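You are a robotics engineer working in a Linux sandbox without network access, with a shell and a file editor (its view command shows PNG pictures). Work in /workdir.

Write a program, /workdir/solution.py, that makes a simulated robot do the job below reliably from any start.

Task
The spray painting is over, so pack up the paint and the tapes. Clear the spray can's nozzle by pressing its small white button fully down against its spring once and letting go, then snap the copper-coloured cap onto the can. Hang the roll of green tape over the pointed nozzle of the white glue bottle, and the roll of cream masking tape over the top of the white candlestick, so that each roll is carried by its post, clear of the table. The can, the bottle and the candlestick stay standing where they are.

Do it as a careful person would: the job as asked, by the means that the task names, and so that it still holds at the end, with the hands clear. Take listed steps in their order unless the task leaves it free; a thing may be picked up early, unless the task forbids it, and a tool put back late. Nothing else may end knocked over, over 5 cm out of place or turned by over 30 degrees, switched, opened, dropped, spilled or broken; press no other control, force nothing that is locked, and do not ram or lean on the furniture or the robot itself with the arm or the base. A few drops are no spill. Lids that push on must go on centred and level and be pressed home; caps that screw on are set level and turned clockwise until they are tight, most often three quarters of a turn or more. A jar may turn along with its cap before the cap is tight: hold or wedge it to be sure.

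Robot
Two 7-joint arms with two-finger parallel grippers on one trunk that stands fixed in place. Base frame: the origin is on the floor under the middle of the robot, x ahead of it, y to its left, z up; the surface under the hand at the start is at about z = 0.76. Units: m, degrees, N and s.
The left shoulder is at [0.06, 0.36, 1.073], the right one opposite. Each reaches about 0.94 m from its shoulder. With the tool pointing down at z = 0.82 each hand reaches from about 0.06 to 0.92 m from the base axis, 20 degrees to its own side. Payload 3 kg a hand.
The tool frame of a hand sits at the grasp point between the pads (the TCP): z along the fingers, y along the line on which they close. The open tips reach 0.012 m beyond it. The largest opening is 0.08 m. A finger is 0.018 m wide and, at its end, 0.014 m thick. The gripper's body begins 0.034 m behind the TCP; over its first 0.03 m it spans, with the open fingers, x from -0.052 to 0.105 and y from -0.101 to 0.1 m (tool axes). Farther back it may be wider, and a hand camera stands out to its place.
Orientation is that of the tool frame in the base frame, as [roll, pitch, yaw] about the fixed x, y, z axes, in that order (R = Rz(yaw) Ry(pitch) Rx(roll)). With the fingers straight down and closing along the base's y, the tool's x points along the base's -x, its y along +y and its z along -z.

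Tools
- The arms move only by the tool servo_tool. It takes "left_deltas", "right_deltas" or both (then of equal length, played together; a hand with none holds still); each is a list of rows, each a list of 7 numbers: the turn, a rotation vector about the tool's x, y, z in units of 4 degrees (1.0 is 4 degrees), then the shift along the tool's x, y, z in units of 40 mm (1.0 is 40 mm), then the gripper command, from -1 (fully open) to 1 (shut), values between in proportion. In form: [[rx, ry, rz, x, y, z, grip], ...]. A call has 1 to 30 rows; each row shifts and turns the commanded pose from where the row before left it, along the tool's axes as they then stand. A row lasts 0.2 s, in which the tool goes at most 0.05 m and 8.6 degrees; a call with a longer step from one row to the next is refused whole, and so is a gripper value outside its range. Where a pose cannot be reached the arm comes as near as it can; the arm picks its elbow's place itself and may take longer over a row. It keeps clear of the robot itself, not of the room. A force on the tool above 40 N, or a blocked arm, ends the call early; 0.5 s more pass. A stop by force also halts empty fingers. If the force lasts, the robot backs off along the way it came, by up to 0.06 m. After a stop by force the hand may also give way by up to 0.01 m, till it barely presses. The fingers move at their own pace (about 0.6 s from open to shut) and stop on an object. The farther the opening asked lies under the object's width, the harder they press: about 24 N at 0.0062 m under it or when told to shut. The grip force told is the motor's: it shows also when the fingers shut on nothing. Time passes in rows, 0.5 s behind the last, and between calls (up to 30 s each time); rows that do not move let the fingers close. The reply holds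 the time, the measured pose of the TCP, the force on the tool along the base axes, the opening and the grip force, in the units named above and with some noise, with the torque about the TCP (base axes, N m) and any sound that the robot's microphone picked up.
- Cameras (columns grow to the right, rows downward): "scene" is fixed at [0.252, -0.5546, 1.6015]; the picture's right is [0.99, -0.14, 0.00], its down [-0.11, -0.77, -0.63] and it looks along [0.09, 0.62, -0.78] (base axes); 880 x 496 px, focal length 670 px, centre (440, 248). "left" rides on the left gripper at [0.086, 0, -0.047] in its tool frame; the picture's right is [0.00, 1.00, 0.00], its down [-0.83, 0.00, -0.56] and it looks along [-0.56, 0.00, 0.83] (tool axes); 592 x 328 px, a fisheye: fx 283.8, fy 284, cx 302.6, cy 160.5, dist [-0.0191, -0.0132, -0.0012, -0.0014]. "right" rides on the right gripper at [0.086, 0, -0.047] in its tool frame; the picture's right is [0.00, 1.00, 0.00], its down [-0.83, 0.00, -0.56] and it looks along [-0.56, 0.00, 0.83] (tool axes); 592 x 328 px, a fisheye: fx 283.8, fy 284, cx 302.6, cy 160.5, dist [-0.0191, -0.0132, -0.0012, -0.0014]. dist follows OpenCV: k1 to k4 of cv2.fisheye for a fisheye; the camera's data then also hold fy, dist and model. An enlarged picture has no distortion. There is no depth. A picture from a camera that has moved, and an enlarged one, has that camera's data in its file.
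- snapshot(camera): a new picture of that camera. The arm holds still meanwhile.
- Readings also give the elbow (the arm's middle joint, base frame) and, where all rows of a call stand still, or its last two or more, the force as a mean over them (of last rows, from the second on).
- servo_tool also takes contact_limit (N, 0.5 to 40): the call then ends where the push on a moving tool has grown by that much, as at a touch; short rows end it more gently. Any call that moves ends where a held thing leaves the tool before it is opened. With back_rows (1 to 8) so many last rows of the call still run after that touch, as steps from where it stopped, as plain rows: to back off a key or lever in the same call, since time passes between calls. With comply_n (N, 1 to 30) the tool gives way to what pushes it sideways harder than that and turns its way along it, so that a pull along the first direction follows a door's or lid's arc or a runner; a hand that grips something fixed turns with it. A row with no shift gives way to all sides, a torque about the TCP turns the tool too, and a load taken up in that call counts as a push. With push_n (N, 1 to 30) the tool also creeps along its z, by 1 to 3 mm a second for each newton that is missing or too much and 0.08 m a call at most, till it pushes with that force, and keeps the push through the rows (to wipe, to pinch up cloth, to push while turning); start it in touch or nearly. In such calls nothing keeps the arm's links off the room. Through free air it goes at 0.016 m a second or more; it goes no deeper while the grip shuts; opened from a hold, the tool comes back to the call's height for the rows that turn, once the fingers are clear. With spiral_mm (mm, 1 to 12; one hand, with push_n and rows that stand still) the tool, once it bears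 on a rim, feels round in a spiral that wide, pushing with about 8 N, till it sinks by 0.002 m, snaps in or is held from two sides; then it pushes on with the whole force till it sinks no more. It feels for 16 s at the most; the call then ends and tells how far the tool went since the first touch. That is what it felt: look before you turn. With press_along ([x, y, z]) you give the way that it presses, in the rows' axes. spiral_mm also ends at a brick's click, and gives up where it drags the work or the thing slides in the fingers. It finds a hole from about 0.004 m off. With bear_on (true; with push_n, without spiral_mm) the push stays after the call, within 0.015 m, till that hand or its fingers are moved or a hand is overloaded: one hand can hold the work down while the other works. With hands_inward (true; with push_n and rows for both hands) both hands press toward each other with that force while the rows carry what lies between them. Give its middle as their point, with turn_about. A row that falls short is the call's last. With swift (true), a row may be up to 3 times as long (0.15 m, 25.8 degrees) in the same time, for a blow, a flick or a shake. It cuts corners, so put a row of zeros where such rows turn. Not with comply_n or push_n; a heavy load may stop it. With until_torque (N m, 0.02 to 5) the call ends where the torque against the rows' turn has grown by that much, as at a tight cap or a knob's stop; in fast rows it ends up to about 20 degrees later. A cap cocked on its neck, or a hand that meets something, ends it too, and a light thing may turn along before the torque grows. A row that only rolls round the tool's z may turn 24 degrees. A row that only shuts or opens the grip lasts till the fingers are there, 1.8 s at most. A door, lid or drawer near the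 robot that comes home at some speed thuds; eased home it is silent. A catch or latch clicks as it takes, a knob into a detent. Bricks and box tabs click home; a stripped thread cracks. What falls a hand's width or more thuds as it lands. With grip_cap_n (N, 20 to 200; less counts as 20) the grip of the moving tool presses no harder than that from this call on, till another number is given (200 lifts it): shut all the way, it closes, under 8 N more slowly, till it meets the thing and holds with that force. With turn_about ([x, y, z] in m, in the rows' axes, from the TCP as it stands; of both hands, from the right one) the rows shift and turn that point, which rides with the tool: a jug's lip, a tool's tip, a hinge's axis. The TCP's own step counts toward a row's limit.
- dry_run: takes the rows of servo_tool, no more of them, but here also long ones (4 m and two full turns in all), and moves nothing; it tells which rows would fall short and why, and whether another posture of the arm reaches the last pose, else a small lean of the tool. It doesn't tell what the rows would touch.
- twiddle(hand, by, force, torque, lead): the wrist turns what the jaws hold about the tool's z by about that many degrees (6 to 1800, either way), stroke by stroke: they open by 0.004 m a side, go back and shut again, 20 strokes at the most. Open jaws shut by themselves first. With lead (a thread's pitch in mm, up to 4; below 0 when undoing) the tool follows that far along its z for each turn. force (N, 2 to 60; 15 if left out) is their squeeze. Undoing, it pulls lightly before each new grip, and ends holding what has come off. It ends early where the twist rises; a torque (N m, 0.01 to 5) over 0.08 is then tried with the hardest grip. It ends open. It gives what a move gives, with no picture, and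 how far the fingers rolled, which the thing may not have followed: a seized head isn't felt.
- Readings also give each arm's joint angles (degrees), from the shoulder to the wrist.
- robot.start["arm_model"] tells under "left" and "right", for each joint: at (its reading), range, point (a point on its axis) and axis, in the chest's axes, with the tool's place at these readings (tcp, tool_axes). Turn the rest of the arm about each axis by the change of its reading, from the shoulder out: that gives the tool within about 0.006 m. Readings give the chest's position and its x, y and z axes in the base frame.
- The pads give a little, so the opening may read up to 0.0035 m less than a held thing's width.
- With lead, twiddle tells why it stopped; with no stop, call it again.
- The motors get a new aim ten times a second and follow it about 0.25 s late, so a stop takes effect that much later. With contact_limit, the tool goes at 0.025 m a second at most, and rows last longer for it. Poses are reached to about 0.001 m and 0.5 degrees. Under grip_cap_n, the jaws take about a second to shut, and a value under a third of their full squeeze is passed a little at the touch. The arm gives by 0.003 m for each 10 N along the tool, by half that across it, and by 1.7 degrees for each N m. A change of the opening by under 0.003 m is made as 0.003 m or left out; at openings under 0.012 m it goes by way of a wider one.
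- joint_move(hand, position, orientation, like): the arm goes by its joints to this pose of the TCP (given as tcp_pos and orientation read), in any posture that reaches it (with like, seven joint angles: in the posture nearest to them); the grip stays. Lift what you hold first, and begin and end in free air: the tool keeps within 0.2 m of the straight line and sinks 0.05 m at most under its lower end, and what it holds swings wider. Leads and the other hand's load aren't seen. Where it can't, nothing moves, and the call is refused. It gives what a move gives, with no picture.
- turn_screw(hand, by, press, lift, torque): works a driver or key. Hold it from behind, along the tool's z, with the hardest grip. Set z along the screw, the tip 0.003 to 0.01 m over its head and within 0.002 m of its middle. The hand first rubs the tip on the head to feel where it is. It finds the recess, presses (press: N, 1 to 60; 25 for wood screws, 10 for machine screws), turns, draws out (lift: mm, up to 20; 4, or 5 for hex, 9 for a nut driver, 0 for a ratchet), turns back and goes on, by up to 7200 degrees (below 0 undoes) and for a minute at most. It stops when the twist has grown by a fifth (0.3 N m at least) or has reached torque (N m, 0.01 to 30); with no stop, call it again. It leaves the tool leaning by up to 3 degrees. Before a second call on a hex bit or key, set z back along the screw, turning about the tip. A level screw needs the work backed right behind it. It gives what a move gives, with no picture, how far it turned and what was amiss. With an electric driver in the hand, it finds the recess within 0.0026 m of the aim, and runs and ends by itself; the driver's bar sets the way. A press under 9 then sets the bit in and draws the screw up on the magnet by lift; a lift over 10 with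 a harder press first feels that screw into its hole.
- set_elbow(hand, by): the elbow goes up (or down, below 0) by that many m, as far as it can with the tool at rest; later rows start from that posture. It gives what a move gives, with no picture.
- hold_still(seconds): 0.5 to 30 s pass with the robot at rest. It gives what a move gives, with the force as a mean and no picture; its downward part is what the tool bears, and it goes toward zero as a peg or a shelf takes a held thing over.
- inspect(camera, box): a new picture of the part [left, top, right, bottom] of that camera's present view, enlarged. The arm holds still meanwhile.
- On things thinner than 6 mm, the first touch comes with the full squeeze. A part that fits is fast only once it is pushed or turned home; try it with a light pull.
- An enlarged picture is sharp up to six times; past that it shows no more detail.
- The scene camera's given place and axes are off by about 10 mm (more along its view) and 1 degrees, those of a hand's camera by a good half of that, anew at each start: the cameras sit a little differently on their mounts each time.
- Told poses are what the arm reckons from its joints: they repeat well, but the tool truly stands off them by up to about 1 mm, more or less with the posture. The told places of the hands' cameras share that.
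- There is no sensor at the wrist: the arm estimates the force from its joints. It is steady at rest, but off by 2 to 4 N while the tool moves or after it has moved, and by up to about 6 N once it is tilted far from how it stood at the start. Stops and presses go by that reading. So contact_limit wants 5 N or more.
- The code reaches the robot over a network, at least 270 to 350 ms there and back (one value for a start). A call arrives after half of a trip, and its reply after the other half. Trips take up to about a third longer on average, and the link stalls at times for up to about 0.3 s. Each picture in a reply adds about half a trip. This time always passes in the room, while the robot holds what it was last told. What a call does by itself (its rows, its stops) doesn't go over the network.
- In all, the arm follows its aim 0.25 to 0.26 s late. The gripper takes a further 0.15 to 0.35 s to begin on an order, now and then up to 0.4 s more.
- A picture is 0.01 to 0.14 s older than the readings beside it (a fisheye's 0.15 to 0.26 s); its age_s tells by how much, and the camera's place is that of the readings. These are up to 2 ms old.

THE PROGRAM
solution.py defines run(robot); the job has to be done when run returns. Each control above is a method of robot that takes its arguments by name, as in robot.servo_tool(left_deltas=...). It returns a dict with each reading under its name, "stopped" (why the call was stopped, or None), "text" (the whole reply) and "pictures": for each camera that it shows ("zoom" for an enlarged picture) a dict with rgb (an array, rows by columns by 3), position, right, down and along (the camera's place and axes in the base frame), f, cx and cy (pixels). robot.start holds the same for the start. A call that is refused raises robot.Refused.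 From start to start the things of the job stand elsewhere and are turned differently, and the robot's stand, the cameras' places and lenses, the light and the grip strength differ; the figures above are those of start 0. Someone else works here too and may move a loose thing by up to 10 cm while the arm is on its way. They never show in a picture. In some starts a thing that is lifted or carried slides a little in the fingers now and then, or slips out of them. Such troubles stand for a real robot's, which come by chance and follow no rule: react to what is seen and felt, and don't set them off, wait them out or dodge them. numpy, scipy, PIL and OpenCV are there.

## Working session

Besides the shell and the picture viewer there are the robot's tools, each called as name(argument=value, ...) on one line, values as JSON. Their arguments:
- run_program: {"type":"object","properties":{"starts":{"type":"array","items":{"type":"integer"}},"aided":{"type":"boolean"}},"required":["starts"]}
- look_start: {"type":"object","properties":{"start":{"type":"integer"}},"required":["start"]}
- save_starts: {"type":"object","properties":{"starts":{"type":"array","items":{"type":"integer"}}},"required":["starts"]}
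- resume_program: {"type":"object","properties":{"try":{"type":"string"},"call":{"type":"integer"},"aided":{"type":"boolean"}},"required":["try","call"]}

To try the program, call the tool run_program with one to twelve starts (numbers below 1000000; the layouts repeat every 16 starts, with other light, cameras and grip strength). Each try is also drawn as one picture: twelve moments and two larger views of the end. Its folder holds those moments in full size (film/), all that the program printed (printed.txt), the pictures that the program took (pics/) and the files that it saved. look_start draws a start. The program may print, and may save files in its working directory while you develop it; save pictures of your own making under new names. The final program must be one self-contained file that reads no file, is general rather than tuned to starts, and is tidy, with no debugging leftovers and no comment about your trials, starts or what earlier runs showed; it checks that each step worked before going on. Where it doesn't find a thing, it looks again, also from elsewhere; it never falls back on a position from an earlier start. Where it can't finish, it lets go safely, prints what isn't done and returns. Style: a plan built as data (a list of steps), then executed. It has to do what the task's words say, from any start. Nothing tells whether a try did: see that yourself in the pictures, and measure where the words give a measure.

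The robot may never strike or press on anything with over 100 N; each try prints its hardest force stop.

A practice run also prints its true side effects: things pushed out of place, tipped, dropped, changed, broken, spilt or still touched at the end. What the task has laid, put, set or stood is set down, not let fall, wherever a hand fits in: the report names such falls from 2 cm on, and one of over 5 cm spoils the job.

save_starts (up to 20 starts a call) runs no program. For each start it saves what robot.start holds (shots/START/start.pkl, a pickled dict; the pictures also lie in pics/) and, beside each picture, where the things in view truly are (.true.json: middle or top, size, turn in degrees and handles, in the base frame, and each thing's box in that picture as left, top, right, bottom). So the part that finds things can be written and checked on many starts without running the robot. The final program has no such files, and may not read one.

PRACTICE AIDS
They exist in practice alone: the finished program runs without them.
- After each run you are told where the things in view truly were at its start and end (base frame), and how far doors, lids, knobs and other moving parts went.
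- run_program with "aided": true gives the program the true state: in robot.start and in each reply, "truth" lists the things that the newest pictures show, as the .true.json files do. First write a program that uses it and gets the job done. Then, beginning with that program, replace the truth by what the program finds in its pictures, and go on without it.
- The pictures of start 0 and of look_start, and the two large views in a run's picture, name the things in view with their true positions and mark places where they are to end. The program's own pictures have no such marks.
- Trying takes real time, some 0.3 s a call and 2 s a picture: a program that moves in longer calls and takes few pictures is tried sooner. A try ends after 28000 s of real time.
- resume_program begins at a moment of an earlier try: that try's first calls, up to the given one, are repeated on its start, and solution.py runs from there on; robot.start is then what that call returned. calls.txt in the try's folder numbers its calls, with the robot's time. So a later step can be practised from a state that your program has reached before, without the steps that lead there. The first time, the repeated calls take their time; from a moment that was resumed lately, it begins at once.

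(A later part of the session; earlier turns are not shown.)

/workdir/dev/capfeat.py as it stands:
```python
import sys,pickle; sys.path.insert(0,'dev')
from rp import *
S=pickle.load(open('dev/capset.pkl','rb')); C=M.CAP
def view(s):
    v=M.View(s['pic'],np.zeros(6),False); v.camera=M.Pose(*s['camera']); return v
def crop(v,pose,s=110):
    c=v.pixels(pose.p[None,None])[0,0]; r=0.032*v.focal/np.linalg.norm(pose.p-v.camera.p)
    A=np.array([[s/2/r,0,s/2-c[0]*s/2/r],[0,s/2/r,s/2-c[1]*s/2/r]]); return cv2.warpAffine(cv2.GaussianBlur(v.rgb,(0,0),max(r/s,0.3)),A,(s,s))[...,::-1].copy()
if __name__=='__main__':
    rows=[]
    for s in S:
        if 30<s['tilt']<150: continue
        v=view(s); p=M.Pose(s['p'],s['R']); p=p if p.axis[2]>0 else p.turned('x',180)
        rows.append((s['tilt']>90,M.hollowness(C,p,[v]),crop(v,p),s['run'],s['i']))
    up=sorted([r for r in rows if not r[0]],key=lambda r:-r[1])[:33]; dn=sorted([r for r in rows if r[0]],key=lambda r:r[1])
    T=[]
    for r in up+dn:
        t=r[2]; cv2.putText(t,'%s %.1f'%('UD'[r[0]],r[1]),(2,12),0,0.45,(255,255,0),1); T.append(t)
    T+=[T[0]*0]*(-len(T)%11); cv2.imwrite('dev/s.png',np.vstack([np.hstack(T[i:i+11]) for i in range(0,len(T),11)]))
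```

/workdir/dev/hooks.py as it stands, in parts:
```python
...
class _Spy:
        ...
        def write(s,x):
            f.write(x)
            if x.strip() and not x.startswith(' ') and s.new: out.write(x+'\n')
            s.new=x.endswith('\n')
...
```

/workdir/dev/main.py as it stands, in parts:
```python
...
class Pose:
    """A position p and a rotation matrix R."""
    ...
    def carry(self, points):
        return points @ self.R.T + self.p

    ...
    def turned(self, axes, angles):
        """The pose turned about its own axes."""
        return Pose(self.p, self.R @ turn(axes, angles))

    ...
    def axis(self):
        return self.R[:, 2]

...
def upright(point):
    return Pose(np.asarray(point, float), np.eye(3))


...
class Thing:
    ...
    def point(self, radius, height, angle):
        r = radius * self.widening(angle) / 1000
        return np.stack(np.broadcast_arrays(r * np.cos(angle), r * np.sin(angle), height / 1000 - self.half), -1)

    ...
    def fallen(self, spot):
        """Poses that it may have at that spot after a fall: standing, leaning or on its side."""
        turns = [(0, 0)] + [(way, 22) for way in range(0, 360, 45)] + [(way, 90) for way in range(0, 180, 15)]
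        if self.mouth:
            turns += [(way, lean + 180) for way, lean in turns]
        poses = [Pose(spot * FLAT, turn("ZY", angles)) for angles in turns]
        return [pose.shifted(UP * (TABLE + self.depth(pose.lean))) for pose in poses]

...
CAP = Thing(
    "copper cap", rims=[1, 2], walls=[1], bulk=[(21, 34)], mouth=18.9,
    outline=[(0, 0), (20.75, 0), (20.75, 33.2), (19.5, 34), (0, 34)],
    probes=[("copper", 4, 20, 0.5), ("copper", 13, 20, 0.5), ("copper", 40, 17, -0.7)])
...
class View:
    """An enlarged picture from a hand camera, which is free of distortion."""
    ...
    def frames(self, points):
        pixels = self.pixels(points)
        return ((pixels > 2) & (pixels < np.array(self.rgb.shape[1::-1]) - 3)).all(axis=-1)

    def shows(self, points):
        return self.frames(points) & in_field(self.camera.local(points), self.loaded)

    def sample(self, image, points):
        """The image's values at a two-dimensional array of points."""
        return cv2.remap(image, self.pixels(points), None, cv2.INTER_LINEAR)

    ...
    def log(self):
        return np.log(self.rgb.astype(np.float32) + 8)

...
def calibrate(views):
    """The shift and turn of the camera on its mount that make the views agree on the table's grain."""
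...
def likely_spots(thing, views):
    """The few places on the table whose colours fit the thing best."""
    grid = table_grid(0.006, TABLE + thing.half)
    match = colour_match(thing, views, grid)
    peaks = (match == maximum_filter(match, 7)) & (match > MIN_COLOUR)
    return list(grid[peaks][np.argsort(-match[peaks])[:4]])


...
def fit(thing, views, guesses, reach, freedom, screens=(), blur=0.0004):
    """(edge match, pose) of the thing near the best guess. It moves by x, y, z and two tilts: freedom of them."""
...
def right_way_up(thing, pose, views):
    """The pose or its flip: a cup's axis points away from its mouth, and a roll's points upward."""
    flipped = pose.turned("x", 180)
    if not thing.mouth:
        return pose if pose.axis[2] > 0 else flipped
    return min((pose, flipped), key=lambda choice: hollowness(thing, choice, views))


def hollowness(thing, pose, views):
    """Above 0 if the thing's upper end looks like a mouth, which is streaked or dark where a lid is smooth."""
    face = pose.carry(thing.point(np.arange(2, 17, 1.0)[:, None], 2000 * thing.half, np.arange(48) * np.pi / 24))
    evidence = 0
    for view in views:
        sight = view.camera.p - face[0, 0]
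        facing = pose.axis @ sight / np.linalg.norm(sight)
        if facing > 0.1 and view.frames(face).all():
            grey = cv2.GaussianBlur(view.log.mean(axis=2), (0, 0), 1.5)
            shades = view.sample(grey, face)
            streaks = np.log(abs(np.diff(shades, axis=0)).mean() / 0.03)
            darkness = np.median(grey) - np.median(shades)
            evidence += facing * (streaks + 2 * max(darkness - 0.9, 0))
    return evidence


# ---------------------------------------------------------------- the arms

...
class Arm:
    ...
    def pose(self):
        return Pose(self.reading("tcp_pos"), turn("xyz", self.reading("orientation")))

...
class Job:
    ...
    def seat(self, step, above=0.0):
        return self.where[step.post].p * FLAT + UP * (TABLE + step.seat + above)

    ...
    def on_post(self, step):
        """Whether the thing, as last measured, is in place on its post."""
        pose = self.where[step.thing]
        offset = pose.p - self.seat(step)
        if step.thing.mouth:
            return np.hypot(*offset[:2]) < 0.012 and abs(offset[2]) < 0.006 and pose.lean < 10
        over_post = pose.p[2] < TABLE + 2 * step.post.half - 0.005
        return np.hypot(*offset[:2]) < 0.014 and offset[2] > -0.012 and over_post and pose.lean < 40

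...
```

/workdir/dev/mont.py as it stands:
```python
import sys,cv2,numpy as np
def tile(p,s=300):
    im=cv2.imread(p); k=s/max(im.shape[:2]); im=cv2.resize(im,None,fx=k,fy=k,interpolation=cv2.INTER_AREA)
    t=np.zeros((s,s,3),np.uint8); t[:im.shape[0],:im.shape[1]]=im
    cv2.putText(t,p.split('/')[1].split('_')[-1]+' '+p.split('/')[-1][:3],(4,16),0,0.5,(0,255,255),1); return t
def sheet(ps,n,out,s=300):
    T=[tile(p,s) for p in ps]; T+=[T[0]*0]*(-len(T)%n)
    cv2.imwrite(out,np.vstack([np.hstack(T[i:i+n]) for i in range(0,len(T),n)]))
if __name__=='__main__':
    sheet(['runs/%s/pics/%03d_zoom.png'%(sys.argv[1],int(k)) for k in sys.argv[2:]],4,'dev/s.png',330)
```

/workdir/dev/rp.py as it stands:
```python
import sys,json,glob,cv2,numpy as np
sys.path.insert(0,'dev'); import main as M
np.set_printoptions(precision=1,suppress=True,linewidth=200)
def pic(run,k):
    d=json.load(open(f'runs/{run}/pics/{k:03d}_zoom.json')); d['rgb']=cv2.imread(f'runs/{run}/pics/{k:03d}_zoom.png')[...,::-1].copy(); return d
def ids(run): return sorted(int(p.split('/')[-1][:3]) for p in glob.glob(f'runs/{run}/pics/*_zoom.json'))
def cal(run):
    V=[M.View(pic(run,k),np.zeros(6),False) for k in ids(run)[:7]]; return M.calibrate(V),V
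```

View /workdir/dev/s.png

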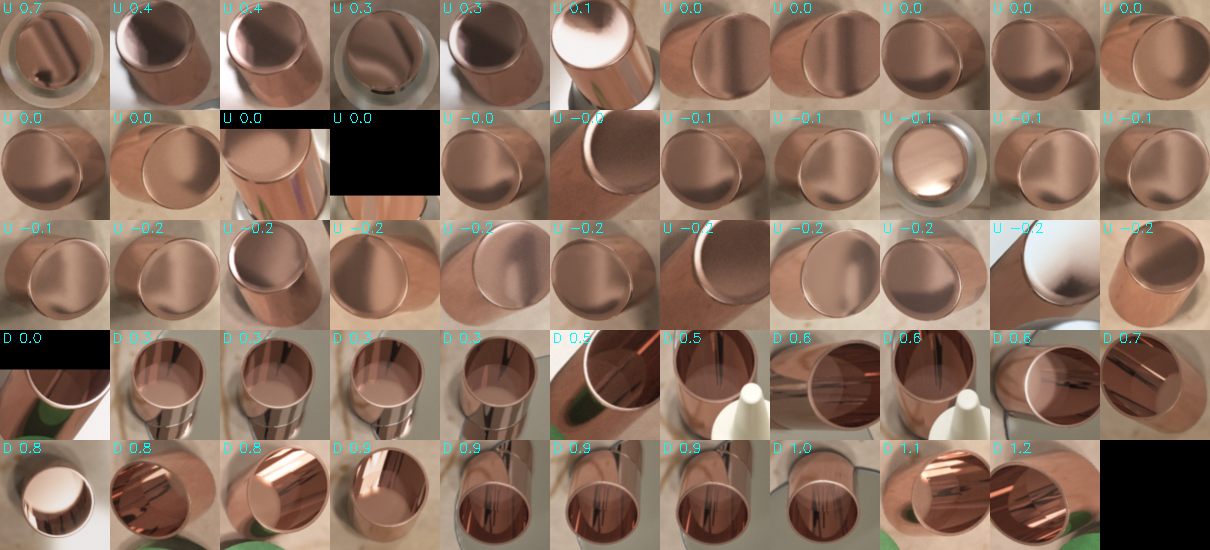

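```bash
cd /workdir; cat > dev/capfeat2.py <<'E'
import sys; sys.path.insert(0,'dev')
from capfeat import *
def feats(v,p):
    face=p.carry(C.point(np.arange(1,16,1.0)[:,None],2000*C.half,np.arange(48)*np.pi/24))
    sight=v.camera.p-face[0,0]; d=np.linalg.norm(sight); facing=p.axis@sight/d
    if facing<0.1 or not v.frames(face).all(): return None
    g=v.log.mean(axis=2); mm=v.focal/d/1000; out=[facing,mm]
    for s in (0.3,0.45,0.6):
        a=cv2.GaussianBlur(g,(0,0),s*mm); b=cv2.GaussianBlur(g,(0,0),1.6*s*mm)
        x=abs(v.sample(a-b,face)); out+= [np.sqrt((x**2).mean()),np.percentile(x,90)]
    out.append(np.median(g)-np.median(v.sample(g,face)))
    out.append(M.hollowness(C,p,[v])/facing)
    return out
R=[]
for s in S:
    v=view(s); p0=M.Pose(s['p'],s['R'])
    for p in (p0,p0.turned('x',180)):
        f=feats(v,p)
        if f is None: continue
        lab='L' if 30<s['tilt']<150 else 'UD'[s['tilt']>90]
        R.append((lab,f,crop(v,p),s['run'],s['i'],s['p']))
pickle.dump(R,open('dev/capR.pkl','wb'))
np.set_printoptions(precision=4)
for k in range(2,10):
    u=np.sort([r[1][k] for r in R if r[0]=='U']); d=np.sort([r[1][k] for r in R if r[0]=='D'])
    print(k,'U',np.percentile(u,[5,50]),u[-4:],'D',d[:4],np.median(d))
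print([(r[3],r[4],r[5]) for r in R if r[0]=='D' and r[1][9]<0.25])
L=sorted([r for r in R if r[0]=='L'],key=lambda r:r[1][4]); T=[]
for r in L:
    t=r[2]; cv2.putText(t,'%.1f f%.1f'%(r[1][4]*1000,r[1][0]),(2,12),0,0.45,(255,255,0),1); cv2.putText(t,'d%.1f h%.1f'%(r[1][8],r[1][9]),(2,106),0,0.4,(255,255,0),1); T.append(t)
T+=[T[0]*0]*(-len(T)%11); cv2.imwrite('dev/s.png',np.vstack([np.hstack(T[i:i+11]) for i in range(0,len(T),11)]))
E
python3 dev/capfeat2.py
```

```text
2 U [0.0008 0.0023] [0.0065 0.0066 0.0069 0.0084] D [0.0106 0.0107 0.0118 0.0129] 0.025447343
3 U [0.0013 0.0037] [0.0096 0.0101 0.0109 0.0115] D [0.0139 0.0142 0.0143 0.0217] 0.042506352
4 U [0.0007 0.0022] [0.0088 0.009  0.0094 0.014 ] D [0.0144 0.0154 0.0158 0.0192] 0.032470122
5 U [0.0012 0.0035] [0.0122 0.0128 0.0147 0.0205] D [0.0202 0.0208 0.0211 0.03  ] 0.054810323
6 U [0.0008 0.0022] [0.0116 0.0121 0.0122 0.0209] D [0.0185 0.0191 0.0195 0.0256] 0.037042692
7 U [0.0011 0.0032] [0.0189 0.0189 0.0198 0.0327] D [0.0251 0.0262 0.0279 0.0343] 0.058843777
8 U [-0.4986  0.3498] [0.859  0.8665 0.9066 0.9271] D [-0.4364  0.3932  0.3952  0.4312] 0.7522938
9 U [-2.0059 -1.1842] [0.3991 0.4462 0.536  0.6931] D [0.3188 0.3263 0.3268 0.3669] 0.8256843154856517
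[]
```

View /workdir/dev/s.png

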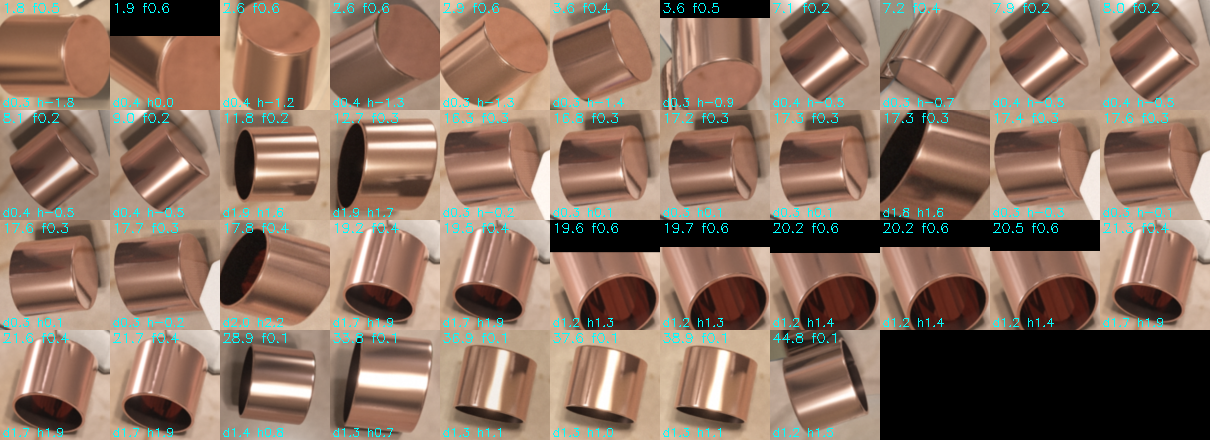

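```bash
cd /workdir; python3 - <<'E'
p='/workdir/dev/main.py'; s=open(p).read()
def rep(a,b):
    global s
    assert s.count(a)==1,(s.count(a),a)
    s=s.replace(a,b)
a=s.index('def hollowness('); b=s.index('# ---------------------------------------------------------------- the arms')
s=s[:a]+'''def hollowness(thing, pose, views):
    """Above 0 if the thing's upper end looks like a mouth: sharply streaked if it faces up, dark if it faces aside."""
    face = pose.carry(thing.point(np.arange(1, 16.0)[:, None], 2000 * thing.half, np.arange(48) * np.pi / 24))
    evidence = 0
    for view in views:
        sight = view.camera.p - face[0, 0]
        facing = pose.axis @ sight / np.linalg.norm(sight)
        if facing > 0.1 and view.frames(face).all():
            grey, sigma = view.log.mean(axis=2), 0.0003 * view.focal / np.linalg.norm(sight)
            fine, coarse = (view.sample(cv2.GaussianBlur(grey, (0, 0), blur), face) for blur in (sigma, 1.6 * sigma))
            streaks = np.log(np.std(fine - coarse) / 0.0075 + 0.01)
            darkness = np.median(grey) - np.median(fine) - 0.8
            evidence += facing * (facing * streaks + 2 * (1 - abs(pose.axis[2])) * darkness)
    return evidence


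'''+s[b:]
rep('''            return np.hypot(*offset[:2]) < 0.012 and abs(offset[2]) < 0.006 and pose.lean < 10
''','''            return np.hypot(*offset[:2]) < 0.012 and abs(offset[2]) < 0.006 and not 10 < pose.lean < 170
''')
open(p,'w').write(s)
E
python3 - <<'E'
import sys; sys.path.insert(0,'/workdir/dev')
from capfeat import *
import collections
G=collections.defaultdict(list)
for s in S: G[(s['run'],tuple(np.round(s['p'],5)))].append(s)
U=[];D=[];L=[]
for k,ss in G.items():
    p=M.Pose(ss[0]['p'],ss[0]['R']); p=p if p.axis[2]>0 else p.turned('x',180); V=[view(s) for s in ss]
    h=M.hollowness(C,p,V)-M.hollowness(C,p.turned('x',180),V); t=ss[0]['tilt']
    (L if 30<t<150 else D if t>90 else U).append(round(float(h),2))
print('U',sorted(U)[::-1][:12],'\nD',sorted(D),'\nL',sorted(L))
run='014_start33'; e,V=cal(run)
for ks in ((87,89,91),(114,116,118)):
    W=[M.View(pic(run,k),e,False) for k in ks]; p=M.upright([0.4842,-0.0323,0.9345])
    print([round(float(M.hollowness(M.CAP,p,[w])),2) for w in W])
for run in ('014_start31','014_start35'):
    e,V=cal(run); xy={'1':[0.459,0.002],'5':[0.409,0.043]}[run[-1]]; k=ids(run)[15:18]
    W=[M.View(pic(run,i),e,False) for i in k]
    m,p=M.fit(M.CAP,W,[M.upright([*xy,0.935+a]) for a in (0,.006,.012,.018,.024)],0.012,5,[],0.0007); print(run,k,round(m,2),p.p*1000,round(p.lean))
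import mont
mont.sheet([f'runs/{r}/pics/{i:03d}_zoom.png' for r in ('014_start31','014_start35') for i in ids(r)[15:18]],6,'dev/s.png',200)
E
```

```text
U [-0.53, -0.82, -0.85, -1.48, -1.58, -1.67, -1.74, -1.75, -1.79, -1.8, -1.88, -1.95] 
D [1.87, 1.96, 2.04, 2.05, 2.21, 2.35, 2.75] 
L [-2.14, -1.96, -1.82, -1.8, -1.8, -1.79, -1.78, -1.24, -0.46, 0.53, 0.53, 0.53, 0.54, 1.31, 2.6]
[0.08, -0.77, 0.0]
[0.0, -0.76, -0.01]
014_start31 [85, 88, 90] 0.55 [458.9   3.7 934.5] 1
014_start35 [82, 85, 87] 0.58 [408.5  42.8 936.1] 2
```

View /workdir/dev/s.png

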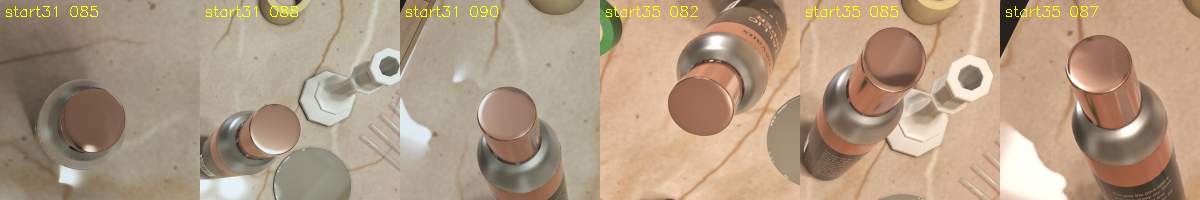

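```bash
cd /workdir; sed -i 's|/ 0.0075 + 0.01)|/ 0.0085 + 0.01)|' dev/main.py; awk 'length>120{print FNR": "length": "$0}' dev/main.py; python3 -m py_compile dev/main.py && cp dev/main.py solution.py && cp dev/main.py dev/main_v4.py
```

```text
(no output)
```

run_program(starts=[36,37,38,39,40,41,42,43,44,45,46,47])

```text
start 36: the program ran to its end; ended at 432 s after 216 calls; force stops 0; side effects: none; picture: runs/015_start36/film.png
truly, at the start (base frame, m): spray button middle [0.544, -0.022, 0.934], slid to -0.0 (shut 0.0, open 0.003); copper spray can middle [0.544, -0.022, 0.842], turned 137.0 degrees; insulating tape middle [0.496, -0.208, 0.769], turned 67.0 degrees; glue bottle middle [0.621, -0.145, 0.847], turned 97.0 degrees; masking tape middle [0.489, 0.231, 0.772], turned 179.0 degrees; white candlestick middle [0.581, 0.099, 0.813], turned -97.0 degrees; sponge middle [0.67, -0.41, 0.776]; gem middle [0.733, 0.29, 0.767], turned -126.0 degrees; gem middle [0.732, 0.243, 0.767], turned -83.0 degrees; gem middle [0.729, 0.337, 0.767], turned -168.0 degrees; glue stick middle [0.716, 0.185, 0.764], turned -85.0 degrees; gem tray middle [0.755, 0.29, 0.766], turned -90.0 degrees; gem middle [0.776, 0.244, 0.767], turned -85.0 degrees; glue stick middle [0.721, 0.152, 0.764], turned -95.0 degrees
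truly, at the end (base frame, m): spray button middle [0.542, -0.022, 0.934], slid to -0.0 (shut 0.0, open 0.003); copper spray can middle [0.542, -0.022, 0.842], turned 137.0 degrees; insulating tape middle [0.622, -0.145, 0.89], turned 63.0 degrees; glue bottle middle [0.621, -0.145, 0.847], turned 97.0 degrees; masking tape middle [0.581, 0.099, 0.798], turned 178.0 degrees; white candlestick middle [0.581, 0.099, 0.813], turned -97.0 degrees; cake stand middle [0.664, 0.671, 0.875], turned -90.0 degrees; bead trim middle [0.596, 0.554, 0.772]; sponge middle [0.67, -0.41, 0.776]
truly, parts that move: spray button slides from 0 (shut) to 3 (open) mm: -0 at the start, -0 to 3 on the way, -0 at the end
hang the green tape on the glue bottle: the green tape is no longer in the fingers
hang the green tape on the glue bottle: the green tape is no longer where it was seen
All done.

start 37: the program ran to its end; ended at 300 s after 150 calls; force stops 0; side effects: none; picture: runs/015_start37/film.png
truly, at the start (base frame, m): spray button middle [0.432, -0.087, 0.934], slid to -0.0 (shut 0.0, open 0.003); copper spray can middle [0.432, -0.087, 0.842], turned 94.0 degrees; insulating tape middle [0.375, -0.23, 0.769], turned 157.0 degrees; glue bottle middle [0.549, -0.303, 0.847], turned -73.0 degrees; masking tape middle [0.33, 0.15, 0.772], turned -90.0 degrees; white candlestick middle [0.47, 0.1, 0.813], turned -90.0 degrees; sponge middle [0.57, -0.41, 0.776]; glue stick middle [0.616, 0.185, 0.764], turned -85.0 degrees; glue stick middle [0.621, 0.152, 0.764], turned -95.0 degrees; glue stick middle [0.62, 0.13, 0.764], turned -93.0 degrees; glue stick middle [0.617, 0.107, 0.764], turned -91.0 degrees; gem middle [0.632, 0.243, 0.767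], turned -83.0 degrees; glue stick middle [0.617, 0.086, 0.764], turned -88.0 degrees
truly, at the end (base frame, m): spray button middle [0.432, -0.087, 0.934], slid to -0.0 (shut 0.0, open 0.003); copper spray can middle [0.432, -0.087, 0.842], turned 94.0 degrees; insulating tape middle [0.549, -0.303, 0.89], turned 126.0 degrees; glue bottle middle [0.549, -0.303, 0.847], turned -73.0 degrees; masking tape middle [0.47, 0.1, 0.798], turned -90.0 degrees; white candlestick middle [0.47, 0.1, 0.813], turned -90.0 degrees; cake stand middle [0.564, 0.671, 0.875], turned -90.0 degrees; sponge middle [0.57, -0.41, 0.776]; bead trim middle [0.496, 0.554, 0.772]; spray can cap middle [0.432, -0.087, 0.935], turned -90.0 degrees; gem middle [0.629, 0.337, 0.767], turned -168.0 degrees
truly, parts that move: spray button slides from 0 (shut) to 3 (open) mm: -0 at the start, -0 to 3 on the way, -0 at the end
All done.

start 38: the program ran to its end; ended at 318 s after 151 calls; force stops 0; side effects: none; picture: runs/015_start38/film.png
truly, at the start (base frame, m): spray button middle [0.457, -0.052, 0.934], slid to -0.0 (shut 0.0, open 0.003); copper spray can middle [0.457, -0.052, 0.842], turned -24.0 degrees; insulating tape middle [0.336, -0.105, 0.769], turned 65.0 degrees; glue bottle middle [0.556, -0.096, 0.847], turned -32.0 degrees; masking tape middle [0.347, 0.255, 0.772], turned -61.0 degrees; white candlestick middle [0.546, 0.16, 0.813], turned 103.0 degrees; sponge middle [0.62, -0.36, 0.776]; glaze pot middle [0.78, -0.3, 0.778], turned -90.0 degrees; teaspoon middle [0.77, -0.16, 0.767], turned -10.0 degrees; lid middle [0.91, -0.17, 0.839], turned -90.0 degrees; glue stick middle [0.67, 0.179, 0.764], turned -94.0 degrees; glue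 stick middle [0.671, 0.202, 0.764], turned -95.0 degrees; glue stick middle [0.668, 0.157, 0.764], turned -91.0 degrees; glue stick middle [0.666, 0.235, 0.764], turned -85.0 degrees; spray can cap middle [0.35, 0.04, 0.777], turned -90.0 degrees; glue stick middle [0.667, 0.136, 0.764], turned -88.0 degrees
truly, at the end (base frame, m): spray button middle [0.456, -0.052, 0.934], slid to -0.0 (shut 0.0, open 0.003); copper spray can middle [0.456, -0.052, 0.842], turned -24.0 degrees; insulating tape middle [0.556, -0.096, 0.89], turned 64.0 degrees; glue bottle middle [0.556, -0.096, 0.847], turned -32.0 degrees; masking tape middle [0.546, 0.16, 0.798], turned -46.0 degrees; white candlestick middle [0.546, 0.16, 0.813], turned 103.0 degrees; sponge middle [0.62, -0.36, 0.776]; cake stand middle [0.614, 0.721, 0.875], turned -90.0 degrees; bead trim middle [0.546, 0.603, 0.772]; spray can cap middle [0.456, -0.052, 0.935], turned 165.0 degrees
truly, parts that move: spray button slides from 0 (shut) to 3 (open) mm: -0 at the start, -0 to 3 on the way, -0 at the end
All done.

start 39: the program ran to its end; ended at 306 s after 152 calls; force stops 0; side effects: none; picture: runs/015_start39/film.png
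truly, at the start (base frame, m): spray button middle [0.46, -0.159, 0.934], slid to -0.0 (shut 0.0, open 0.003); copper spray can middle [0.46, -0.159, 0.842], turned 129.0 degrees; insulating tape middle [0.28, -0.215, 0.769], turned 81.0 degrees; glue bottle middle [0.528, -0.339, 0.847], turned -87.0 degrees; masking tape middle [0.282, 0.085, 0.772], turned -86.0 degrees; white candlestick middle [0.537, 0.062, 0.813], turned -65.0 degrees
truly, at the end (base frame, m): spray button middle [0.459, -0.159, 0.934], slid to -0.0 (shut 0.0, open 0.003); copper spray can middle [0.459, -0.159, 0.842], turned 129.0 degrees; insulating tape middle [0.528, -0.339, 0.89], turned 51.0 degrees; glue bottle middle [0.528, -0.339, 0.847], turned -87.0 degrees; masking tape middle [0.538, 0.062, 0.798], turned -57.0 degrees; white candlestick middle [0.537, 0.062, 0.813], turned -65.0 degrees; spray can cap middle [0.459, -0.159, 0.935], turned -91.0 degrees; cake stand middle [0.614, 0.621, 0.875], turned -90.0 degrees; bead trim middle [0.546, 0.503, 0.772]; sponge middle [0.62, -0.46, 0.776]
truly, parts that move: spray button slides from 0 (shut) to 3 (open) mm: -0 at the start, -0 to 3 on the way, -0 at the end
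All done.

start 40: the program ran to its end; ended at 411 s after 202 calls; force stops 0; side effects: none; picture: runs/015_start40/film.png
truly, at the start (base frame, m): spray button middle [0.452, 0.045, 0.934], slid to -0.0 (shut 0.0, open 0.003); copper spray can middle [0.452, 0.045, 0.842], turned 151.0 degrees; insulating tape middle [0.358, -0.139, 0.769], turned 120.0 degrees; glue bottle middle [0.549, -0.084, 0.847], turned 137.0 degrees; masking tape middle [0.395, 0.306, 0.772], turned -20.0 degrees; white candlestick middle [0.52, 0.15, 0.813], turned -90.0 degrees
truly, at the end (base frame, m): spray button middle [0.453, 0.045, 0.934], slid to -0.0 (shut 0.0, open 0.003); copper spray can middle [0.453, 0.045, 0.842], turned 151.0 degrees; insulating tape middle [0.549, -0.084, 0.89], turned 110.0 degrees; glue bottle middle [0.549, -0.084, 0.847], turned 137.0 degrees; masking tape middle [0.52, 0.15, 0.798], turned -23.0 degrees; white candlestick middle [0.521, 0.15, 0.813], turned -90.0 degrees; sponge middle [0.62, -0.36, 0.776]; cake stand middle [0.614, 0.721, 0.875], turned -90.0 degrees; bead trim middle [0.546, 0.603, 0.772]
truly, parts that move: spray button slides from 0 (shut) to 3 (open) mm: -0 at the start, -0 to 3 on the way, -0 at the end
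snap the cap onto the can: the copper cap is no longer in the fingers
All done.

start 41: the program ran to its end; ended at 549 s after 263 calls; force stops 0; side effects: none; picture: runs/015_start41/film.png
truly, at the start (base frame, m): spray button middle [0.439, 0.017, 0.934], slid to -0.0 (shut 0.0, open 0.003); copper spray can middle [0.439, 0.017, 0.842], turned 113.0 degrees; insulating tape middle [0.346, -0.075, 0.769], turned -100.0 degrees; glue bottle middle [0.565, -0.12, 0.847], turned -89.0 degrees; masking tape middle [0.307, 0.289, 0.772], turned 77.0 degrees; white candlestick middle [0.536, 0.162, 0.813], turned -89.0 degrees; sponge middle [0.62, -0.36, 0.776]; round mirror middle [0.61, 0.02, 0.761], turned -90.0 degrees; spray can cap middle [0.35, 0.04, 0.777], turned -90.0 degrees; teaspoon middle [0.77, -0.16, 0.767], turned -10.0 degrees; glaze pot middle [0.78, -0.3, 0.778], turned -90.0 degrees
truly, at the end (base frame, m): spray button middle [0.438, 0.017, 0.934], slid to -0.0 (shut 0.0, open 0.003); copper spray can middle [0.438, 0.017, 0.842], turned 113.0 degrees; insulating tape middle [0.565, -0.121, 0.89], turned -96.0 degrees; glue bottle middle [0.565, -0.12, 0.847], turned -89.0 degrees; masking tape middle [0.536, 0.161, 0.798], turned 109.0 degrees; white candlestick middle [0.536, 0.162, 0.813], turned -89.0 degrees; cake stand middle [0.614, 0.721, 0.875], turned -90.0 degrees; sponge middle [0.62, -0.36, 0.776]; bead trim middle [0.546, 0.603, 0.772]
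truly, parts that move: spray button slides from 0 (shut) to 3 (open) mm: -0 at the start, -0 to 3 on the way, -0 at the end
snap the cap onto the can: the copper cap is no longer in the fingers
snap the cap onto the can: the copper cap is not between the fingers
snap the cap onto the can: the copper cap has to be taken anew
All done.

start 42: the program ran to its end; ended at 359 s after 188 calls; force stops 0; side effects: none; picture: runs/015_start42/film.png
truly, at the start (base frame, m): spray button middle [0.548, -0.072, 0.934], slid to -0.0 (shut 0.0, open 0.003); copper spray can middle [0.548, -0.072, 0.842], turned 21.0 degrees; insulating tape middle [0.329, -0.238, 0.769], turned 159.0 degrees; glue bottle middle [0.606, -0.26, 0.847], turned -10.0 degrees; masking tape middle [0.442, 0.13, 0.772], turned -32.0 degrees; white candlestick middle [0.57, 0.1, 0.813], turned -90.0 degrees
truly, at the end (base frame, m): spray button middle [0.547, -0.072, 0.934], slid to -0.0 (shut 0.0, open 0.003); copper spray can middle [0.547, -0.072, 0.842], turned 21.0 degrees; insulating tape middle [0.606, -0.259, 0.89], turned 120.0 degrees; glue bottle middle [0.606, -0.26, 0.847], turned -10.0 degrees; masking tape middle [0.57, 0.099, 0.798], turned -50.0 degrees; white candlestick middle [0.57, 0.1, 0.813], turned -90.0 degrees; cake stand middle [0.664, 0.671, 0.875], turned -90.0 degrees; bead trim middle [0.596, 0.554, 0.772]; spray can cap middle [0.547, -0.072, 0.935], turned -89.0 degrees; sponge middle [0.67, -0.41, 0.776]
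truly, parts that move: spray button slides from 0 (shut) to 3 (open) mm: -0 at the start, -0 to 3 on the way, -0 at the end
hang the green tape on the glue bottle: the green tape is no longer in the fingers
All done.

start 43: the program ran to its end; ended at 302 s after 151 calls; force stops 0; side effects: none; picture: runs/015_start43/film.png
truly, at the start (base frame, m): spray button middle [0.38, -0.001, 0.934], slid to -0.0 (shut 0.0, open 0.003); copper spray can middle [0.38, -0.001, 0.842], turned -122.0 degrees; insulating tape middle [0.339, -0.115, 0.769], turned -143.0 degrees; glue bottle middle [0.523, -0.17, 0.847], turned 10.0 degrees; masking tape middle [0.323, 0.26, 0.772], turned 159.0 degrees; white candlestick middle [0.494, 0.122, 0.813], turned -75.0 degrees; gem middle [0.633, 0.29, 0.767], turned -126.0 degrees; gem middle [0.632, 0.243, 0.767], turned -83.0 degrees; gem middle [0.681, 0.288, 0.767], turned -125.0 degrees; gem middle [0.676, 0.244, 0.767], turned -85.0 degrees; gem middle [0.629, 0.336, 0.767], turned -168.0 degrees; gem tray middle [0.655, 0.29, 0.766], turned -90.0 degrees; gem middle [0.676, 0.336, 0.767], turned -168.0 degrees; glue stick cup middle [0.785, 0.305, 0.79], turned -90.0 degrees; glue stick middle [0.616, 0.185, 0.764], turned -85.0 degrees; glue stick middle [0.621, 0.152, 0.764], turned -95.0 degrees
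truly, at the end (base frame, m): spray button middle [0.379, -0.001, 0.934], slid to -0.0 (shut 0.0, open 0.003); copper spray can middle [0.379, -0.001, 0.842], turned -121.0 degrees; insulating tape middle [0.523, -0.17, 0.89], turned -173.0 degrees; glue bottle middle [0.523, -0.17, 0.847], turned 10.0 degrees; masking tape middle [0.494, 0.122, 0.798], turned 174.0 degrees; white candlestick middle [0.494, 0.122, 0.813], turned -75.0 degrees; cake stand middle [0.564, 0.671, 0.875], turned -90.0 degrees; sponge middle [0.57, -0.41, 0.776]; bead trim middle [0.496, 0.553, 0.772]; gem middle [0.629, 0.336, 0.767], turned -168.0 degrees
truly, parts that move: spray button slides from 0 (shut) to 3 (open) mm: -0 at the start, -0 to 3 on the way, -0 at the end
All done.

start 44: the program ran to its end; ended at 313 s after 153 calls; force stops 0; side effects: none; picture: runs/015_start44/film.png
truly, at the start (base frame, m): spray button middle [0.481, -0.135, 0.934], slid to -0.0 (shut 0.0, open 0.003); copper spray can middle [0.481, -0.135, 0.842], turned 29.0 degrees; insulating tape middle [0.366, -0.21, 0.769], turned -98.0 degrees; glue bottle middle [0.589, -0.311, 0.847], turned 89.0 degrees; masking tape middle [0.453, 0.171, 0.772], turned 116.0 degrees; white candlestick middle [0.543, 0.039, 0.813], turned -97.0 degrees; gem middle [0.682, 0.193, 0.767], turned -83.0 degrees; glue stick middle [0.666, 0.135, 0.764], turned -85.0 degrees; gem middle [0.683, 0.24, 0.767], turned -126.0 degrees; glue stick middle [0.671, 0.102, 0.764], turned -95.0 degrees; glue stick middle [0.67, 0.08, 0.764], turned -93.0 degrees; gem middle [0.726, 0.194, 0.767], turned -85.0 degrees; gem tray middle [0.705, 0.24, 0.766], turned -90.0 degrees; gem middle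 [0.679, 0.287, 0.767], turned -168.0 degrees; glue stick middle [0.667, 0.057, 0.764], turned -91.0 degrees; gem middle [0.731, 0.239, 0.767], turned -125.0 degrees
truly, at the end (base frame, m): spray button middle [0.48, -0.134, 0.934], slid to -0.0 (shut 0.0, open 0.003); copper spray can middle [0.48, -0.134, 0.842], turned 29.0 degrees; insulating tape middle [0.589, -0.311, 0.89], turned -89.0 degrees; glue bottle middle [0.589, -0.311, 0.847], turned 89.0 degrees; masking tape middle [0.543, 0.039, 0.798], turned 116.0 degrees; white candlestick middle [0.543, 0.039, 0.813], turned -97.0 degrees; cake stand middle [0.614, 0.621, 0.875], turned -90.0 degrees; spray can cap middle [0.48, -0.134, 0.935], turned -90.0 degrees; bead trim middle [0.546, 0.504, 0.772]; sponge middle [0.62, -0.46, 0.776]
truly, parts that move: spray button slides from 0 (shut) to 3 (open) mm: -0 at the start, -0 to 3 on the way, -0 at the end
All done.

start 45: the program ran to its end; ended at 537 s after 263 calls; force stops 0; side effects: none; picture: runs/015_start45/film.png
truly, at the start (base frame, m): spray button middle [0.434, -0.092, 0.934], slid to -0.0 (shut 0.0, open 0.003); copper spray can middle [0.434, -0.092, 0.842], turned 91.0 degrees; insulating tape middle [0.319, -0.251, 0.769], turned 157.0 degrees; glue bottle middle [0.532, -0.167, 0.847], turned -53.0 degrees; masking tape middle [0.336, 0.217, 0.772], turned 144.0 degrees; white candlestick middle [0.482, 0.095, 0.813], turned 179.0 degrees
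truly, at the end (base frame, m): spray button middle [0.434, -0.092, 0.934], slid to -0.0 (shut 0.0, open 0.003); copper spray can middle [0.434, -0.092, 0.842], turned 91.0 degrees; insulating tape middle [0.532, -0.167, 0.89], turned 126.0 degrees; glue bottle middle [0.532, -0.167, 0.847], turned -53.0 degrees; masking tape middle [0.482, 0.095, 0.798], turned 157.0 degrees; white candlestick middle [0.482, 0.095, 0.813], turned 179.0 degrees; cake stand middle [0.564, 0.671, 0.875], turned -90.0 degrees; sponge middle [0.57, -0.41, 0.776]; bead trim middle [0.496, 0.554, 0.772]; spray can cap middle [0.434, -0.092, 0.935], turned 61.0 degrees; gem middle [0.629, 0.337, 0.767], turned -168.0 degrees
truly, parts that move: spray button slides from 0 (shut) to 3 (open) mm: -0 at the start, -0 to 3 on the way, -0 at the end
snap the cap onto the can: the copper cap is no longer in the fingers
snap the cap onto the can: the copper cap has to be taken anew
hang the masking tape on the candlestick: the masking tape is no longer in the fingers
All done.

start 46: the program ran to its end; ended at 313 s after 153 calls; force stops 0; side effects: none; picture: runs/015_start46/film.png
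truly, at the start (base frame, m): spray button middle [0.413, -0.117, 0.934], slid to -0.0 (shut 0.0, open 0.003); copper spray can middle [0.413, -0.117, 0.842], turned -90.0 degrees; insulating tape middle [0.344, -0.295, 0.769], turned -116.0 degrees; glue bottle middle [0.524, -0.294, 0.847], turned -58.0 degrees; masking tape middle [0.307, 0.162, 0.772], turned -89.0 degrees; white candlestick middle [0.52, 0.1, 0.813], turned -90.0 degrees; sponge middle [0.62, -0.41, 0.776]
truly, at the end (base frame, m): spray button middle [0.412, -0.117, 0.934], slid to -0.0 (shut 0.0, open 0.003); copper spray can middle [0.412, -0.117, 0.842], turned -91.0 degrees; insulating tape middle [0.524, -0.294, 0.89], turned -122.0 degrees; glue bottle middle [0.524, -0.294, 0.847], turned -58.0 degrees; masking tape middle [0.52, 0.099, 0.798], turned -60.0 degrees; white candlestick middle [0.52, 0.1, 0.813], turned -90.0 degrees; spray can cap middle [0.412, -0.117, 0.935], turned -47.0 degrees; cake stand middle [0.614, 0.671, 0.875], turned -90.0 degrees; bead trim middle [0.546, 0.553, 0.772]; sponge middle [0.62, -0.41, 0.776]
truly, parts that move: spray button slides from 0 (shut) to 3 (open) mm: -0 at the start, -0 to 3 on the way, -0 at the end
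All done.

start 47: the program ran to its end; ended at 308 s after 152 calls; force stops 0; side effects: none; picture: runs/015_start47/film.png
truly, at the start (base frame, m): spray button middle [0.459, 0.002, 0.934], slid to -0.0 (shut 0.0, open 0.003); copper spray can middle [0.459, 0.002, 0.842], turned -136.0 degrees; insulating tape middle [0.388, -0.192, 0.769], turned 148.0 degrees; glue bottle middle [0.545, -0.168, 0.847], turned 58.0 degrees; masking tape middle [0.376, 0.268, 0.772], turned -132.0 degrees; white candlestick middle [0.535, 0.194, 0.813], turned 179.0 degrees; sponge middle [0.62, -0.31, 0.776]; glue stick middle [0.671, 0.252, 0.764], turned -95.0 degrees; glue stick middle [0.67, 0.229, 0.764], turned -94.0 degrees; glue stick middle [0.666, 0.285, 0.764], turned -85.0 degrees; glue stick middle [0.668, 0.207, 0.764], turned -91.0 degrees; glue stick middle [0.667, 0.186, 0.764], turned -88.0 degrees; gem middle [0.682, 0.343, 0.767], turned -83.0 degrees; gem middle [0.726, 0.344, 0.767], turned -85.0 degrees; gem middle [0.683, 0.39, 0.767], turned -126.0 degrees; glaze pot middle [0.78, -0.25, 0.778], turned -90.0 degrees
truly, at the end (base frame, m): spray button middle [0.459, 0.002, 0.934], slid to -0.0 (shut 0.0, open 0.003); copper spray can middle [0.459, 0.002, 0.842], turned -135.0 degrees; insulating tape middle [0.545, -0.168, 0.89], turned 150.0 degrees; glue bottle middle [0.545, -0.168, 0.847], turned 58.0 degrees; masking tape middle [0.535, 0.193, 0.798], turned -132.0 degrees; white candlestick middle [0.535, 0.193, 0.813], turned 179.0 degrees; sponge middle [0.62, -0.31, 0.776]
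truly, parts that move: spray button slides from 0 (shut) to 3 (open) mm: -0 at the start, -0 to 3 on the way, -0 at the end
All done.
```

```bash
cd /workdir; cat > dev/capend.py <<'E'
import sys; sys.path.insert(0,'dev')
from rp import *
from capfeat import crop
T=[]
for a in sys.argv[1:]:
    run,x,y=a.split(','); seat=np.array([float(x),float(y),0.935]); I=ids(run)
    P=[(k,pic(run,k)) for k in I[-26:]]; wide=[(k,p) for k,p in P if p['f']<max(q['f'] for q in [pic(run,I[0])])*1.1 and p['f']>pic(run,I[0])['f']*0.9 and abs(p['cx']-pic(run,I[0])['cx'])<40][-7:]
    V=[M.View(p,np.zeros(6),False) for k,p in wide]; M.calibrate(V)
    V=[v for v in V if v.shows(seat[None])[0]]
    m,p=M.fit(M.CAP,V,[M.upright(seat+M.UP*d) for d in (-.006,0,.006,.012,.018,.024)],0.012,5,[],0.0007)
    print(run,'pics',[k for k,_ in wide],'of',I[-1],'match %.2f'%m,'offset mm',(p.p-seat)*1000,'lean',round(p.lean))
    v=min(V,key=lambda v:(v.camera.p-seat)[2]/np.linalg.norm(v.camera.p-seat)); t=crop(v,M.upright(seat-M.UP*0.008),170); cv2.putText(t,run[-7:],(2,12),0,0.45,(255,255,0),1); T.append(t)
cv2.imwrite('dev/s.png',np.hstack(T))
E
python3 dev/capend.py 015_start36,0.542,-0.022 015_start40,0.453,0.045 015_start41,0.438,0.017 015_start43,0.379,-0.001 015_start47,0.459,0.002; cp dev/s.png dev/s1.png; python3 -c "
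import sys; sys.path.insert(0,'dev')
from rp import *; import mont
I=ids('015_start41'); print(I[13:52]); mont.sheet([f'runs/015_start41/pics/{i:03d}_zoom.png' for i in I[20:25]+I[32:37]],5,'dev/s.png',260)"
```

```text
015_start36 pics [204, 206, 208, 211, 213, 215, 217] of 251 match 0.41 offset mm [ 0.2 -0.4  0.4] lean 2
015_start40 pics [188, 190, 192, 194, 196, 199, 201] of 235 match 0.46 offset mm [-0.5 -1.1 -0. ] lean 1
015_start41 pics [257, 259, 261, 263, 265, 267, 269] of 302 match 0.47 offset mm [ 0.1 -0.1 -1. ] lean 0
015_start43 pics [131, 134, 136, 138, 140, 143, 145] of 180 match 0.54 offset mm [ 1. -0. -0.] lean 0
015_start47 pics [132, 135, 137, 139, 141, 143, 146] of 181 match 0.48 offset mm [ 0.3 -0.2  0. ] lean 1
[72, 74, 77, 79, 82, 84, 86, 89, 91, 93, 100, 104, 111, 113, 115, 118, 120, 122, 125, 128, 130, 132, 138, 142, 162, 165, 167, 169, 171, 173, 176, 179, 181, 183, 189, 192, 195, 196, 212]
```

View /workdir/dev/s1.png

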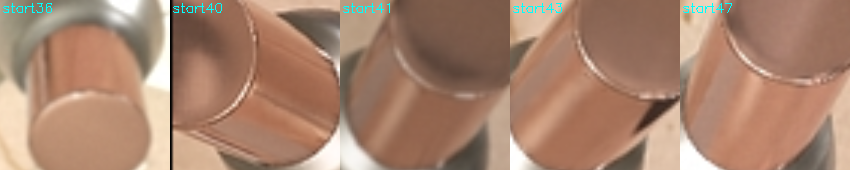

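View /workdir/dev/s.png

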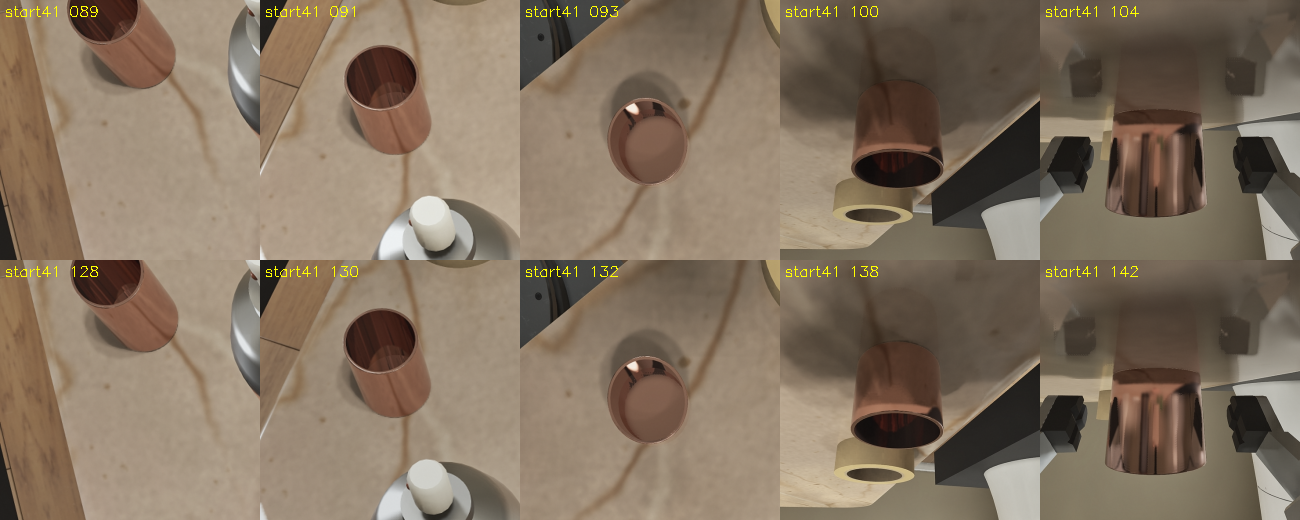

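```bash
cd /workdir; python3 - <<'E'
import sys; sys.path.insert(0,'/workdir/dev')
from rp import *
run='015_start41'; e,V=cal(run)
S=[M.View(pic(run,k),e,False) for k in (72,74,77,79,82,84,86)]
spot=M.likely_spots(M.CAP,S)[0]
for ex,gl in (((89,91,93),(100,104)),((128,130,132),(138,142))):
    W=[M.View(pic(run,k),e,False) for k in ex]
    m,p=M.fit(M.CAP,W,M.CAP.fallen(spot),0.012,5,[],0.0007); p=M.right_way_up(M.CAP,p,W); print(round(m,2),p.p*1000,round(p.lean))
    v=M.View(pic(run,gl[0]),e,False); m,p=M.fit(M.CAP,[v],[p],0.012,2); print(' glance',round(m,2),p.p*1000)
    v=M.View(pic(run,gl[1]),e,False); m,q=M.fit(M.CAP,[v],[p],0.006,3); print(' glance2',round(m,2),q.p*1000,v.camera.p*1000)
    for b in (0.0003,0.0002): m,q=M.fit(M.CAP,[v],[p],0.006,3,blur=b); print('  blur',b,round(m,2),q.p*1000)
    m,q=M.fit(M.CAP,[v],[p],0.006,5); print('  free',round(m,2),q.p*1000,q.lean)
E
grep -h "pick/glance\|measure_grip\|deliver/glance\|press_top/glance" runs/0{09,10,11,13}*/dbg.txt | awk '{k=$3" "$4; for(i=1;i<=NF;i++) if($i=="at"){print k,$(i-1); break}}' | sort -k1,2 -k3n | awk '{k=$1" "$2; if(k!=p){printf "\n%s:",k; n=0; p=k} if(n++<12) printf " %s",$3}'
```

```text
0.46 [315.  168.4 776.8] 177
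 glance 0.34 [314.2 168.5 776.8]
 glance2 0.24 [314.7 170.8 776.7] [335.6  72.7 773. ]
  blur 0.0003 0.32 [313.9 170.4 776.6]
  blur 0.0002 0.32 [313.9 170.3 776.5]
  free 0.36 [313.9 173.1 778.4] 178.98832637896788
0.45 [315.  168.2 777. ] 177
 glance 0.34 [314.6 168.5 777. ]
 glance2 0.27 [314.4 170.9 776.8] [338.2  72.6 773.8]
  blur 0.0003 0.25 [314.2 171.2 776.7]
  blur 0.0002 0.22 [313.5 172.6 777.1]
  free 0.38 [313.9 172.1 778. ] 179.34969146585217

deliver/glance candlestick:: 0.51 0.57 0.62 0.62 0.65 0.66 0.67 0.68 0.69 0.71
deliver/glance glue: 0.36 0.43 0.46 0.46 0.47 0.51 0.52 0.53 0.55 0.56
deliver/glance spray: 0.50 0.51 0.51 0.56 0.57 0.58 0.58 0.59 0.61 0.61 0.62 0.63
deliver/measure_grip copper: 0.49 0.51 0.51 0.52 0.52 0.53 0.60 0.62 0.62 0.66 0.67 0.67
deliver/measure_grip green: 0.74 0.75 0.77 0.77 0.77 0.79 0.80 0.81 0.81 0.82
deliver/measure_grip masking: 0.84 0.84 0.87 0.87 0.88 0.88 0.89 0.89 0.89 0.92
pick/glance copper: 0.09 0.22 0.23 0.24 0.26 0.27 0.29 0.29 0.29 0.35 0.35 0.36
pick/glance green: 0.05 0.10 0.62 0.66 0.67 0.68 0.70 0.72 0.72 0.73 0.73 0.74
pick/glance masking: 0.76 0.77 0.77 0.77 0.80 0.81 0.82 0.83 0.84 0.85 0.85 0.87
press_top/glance copper: 0.45 0.62
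press_top/glance spray: 0.64 0.65 0.65 0.68 0.69 0.69 0.70 0.73 0.74 0.78 0.78
```

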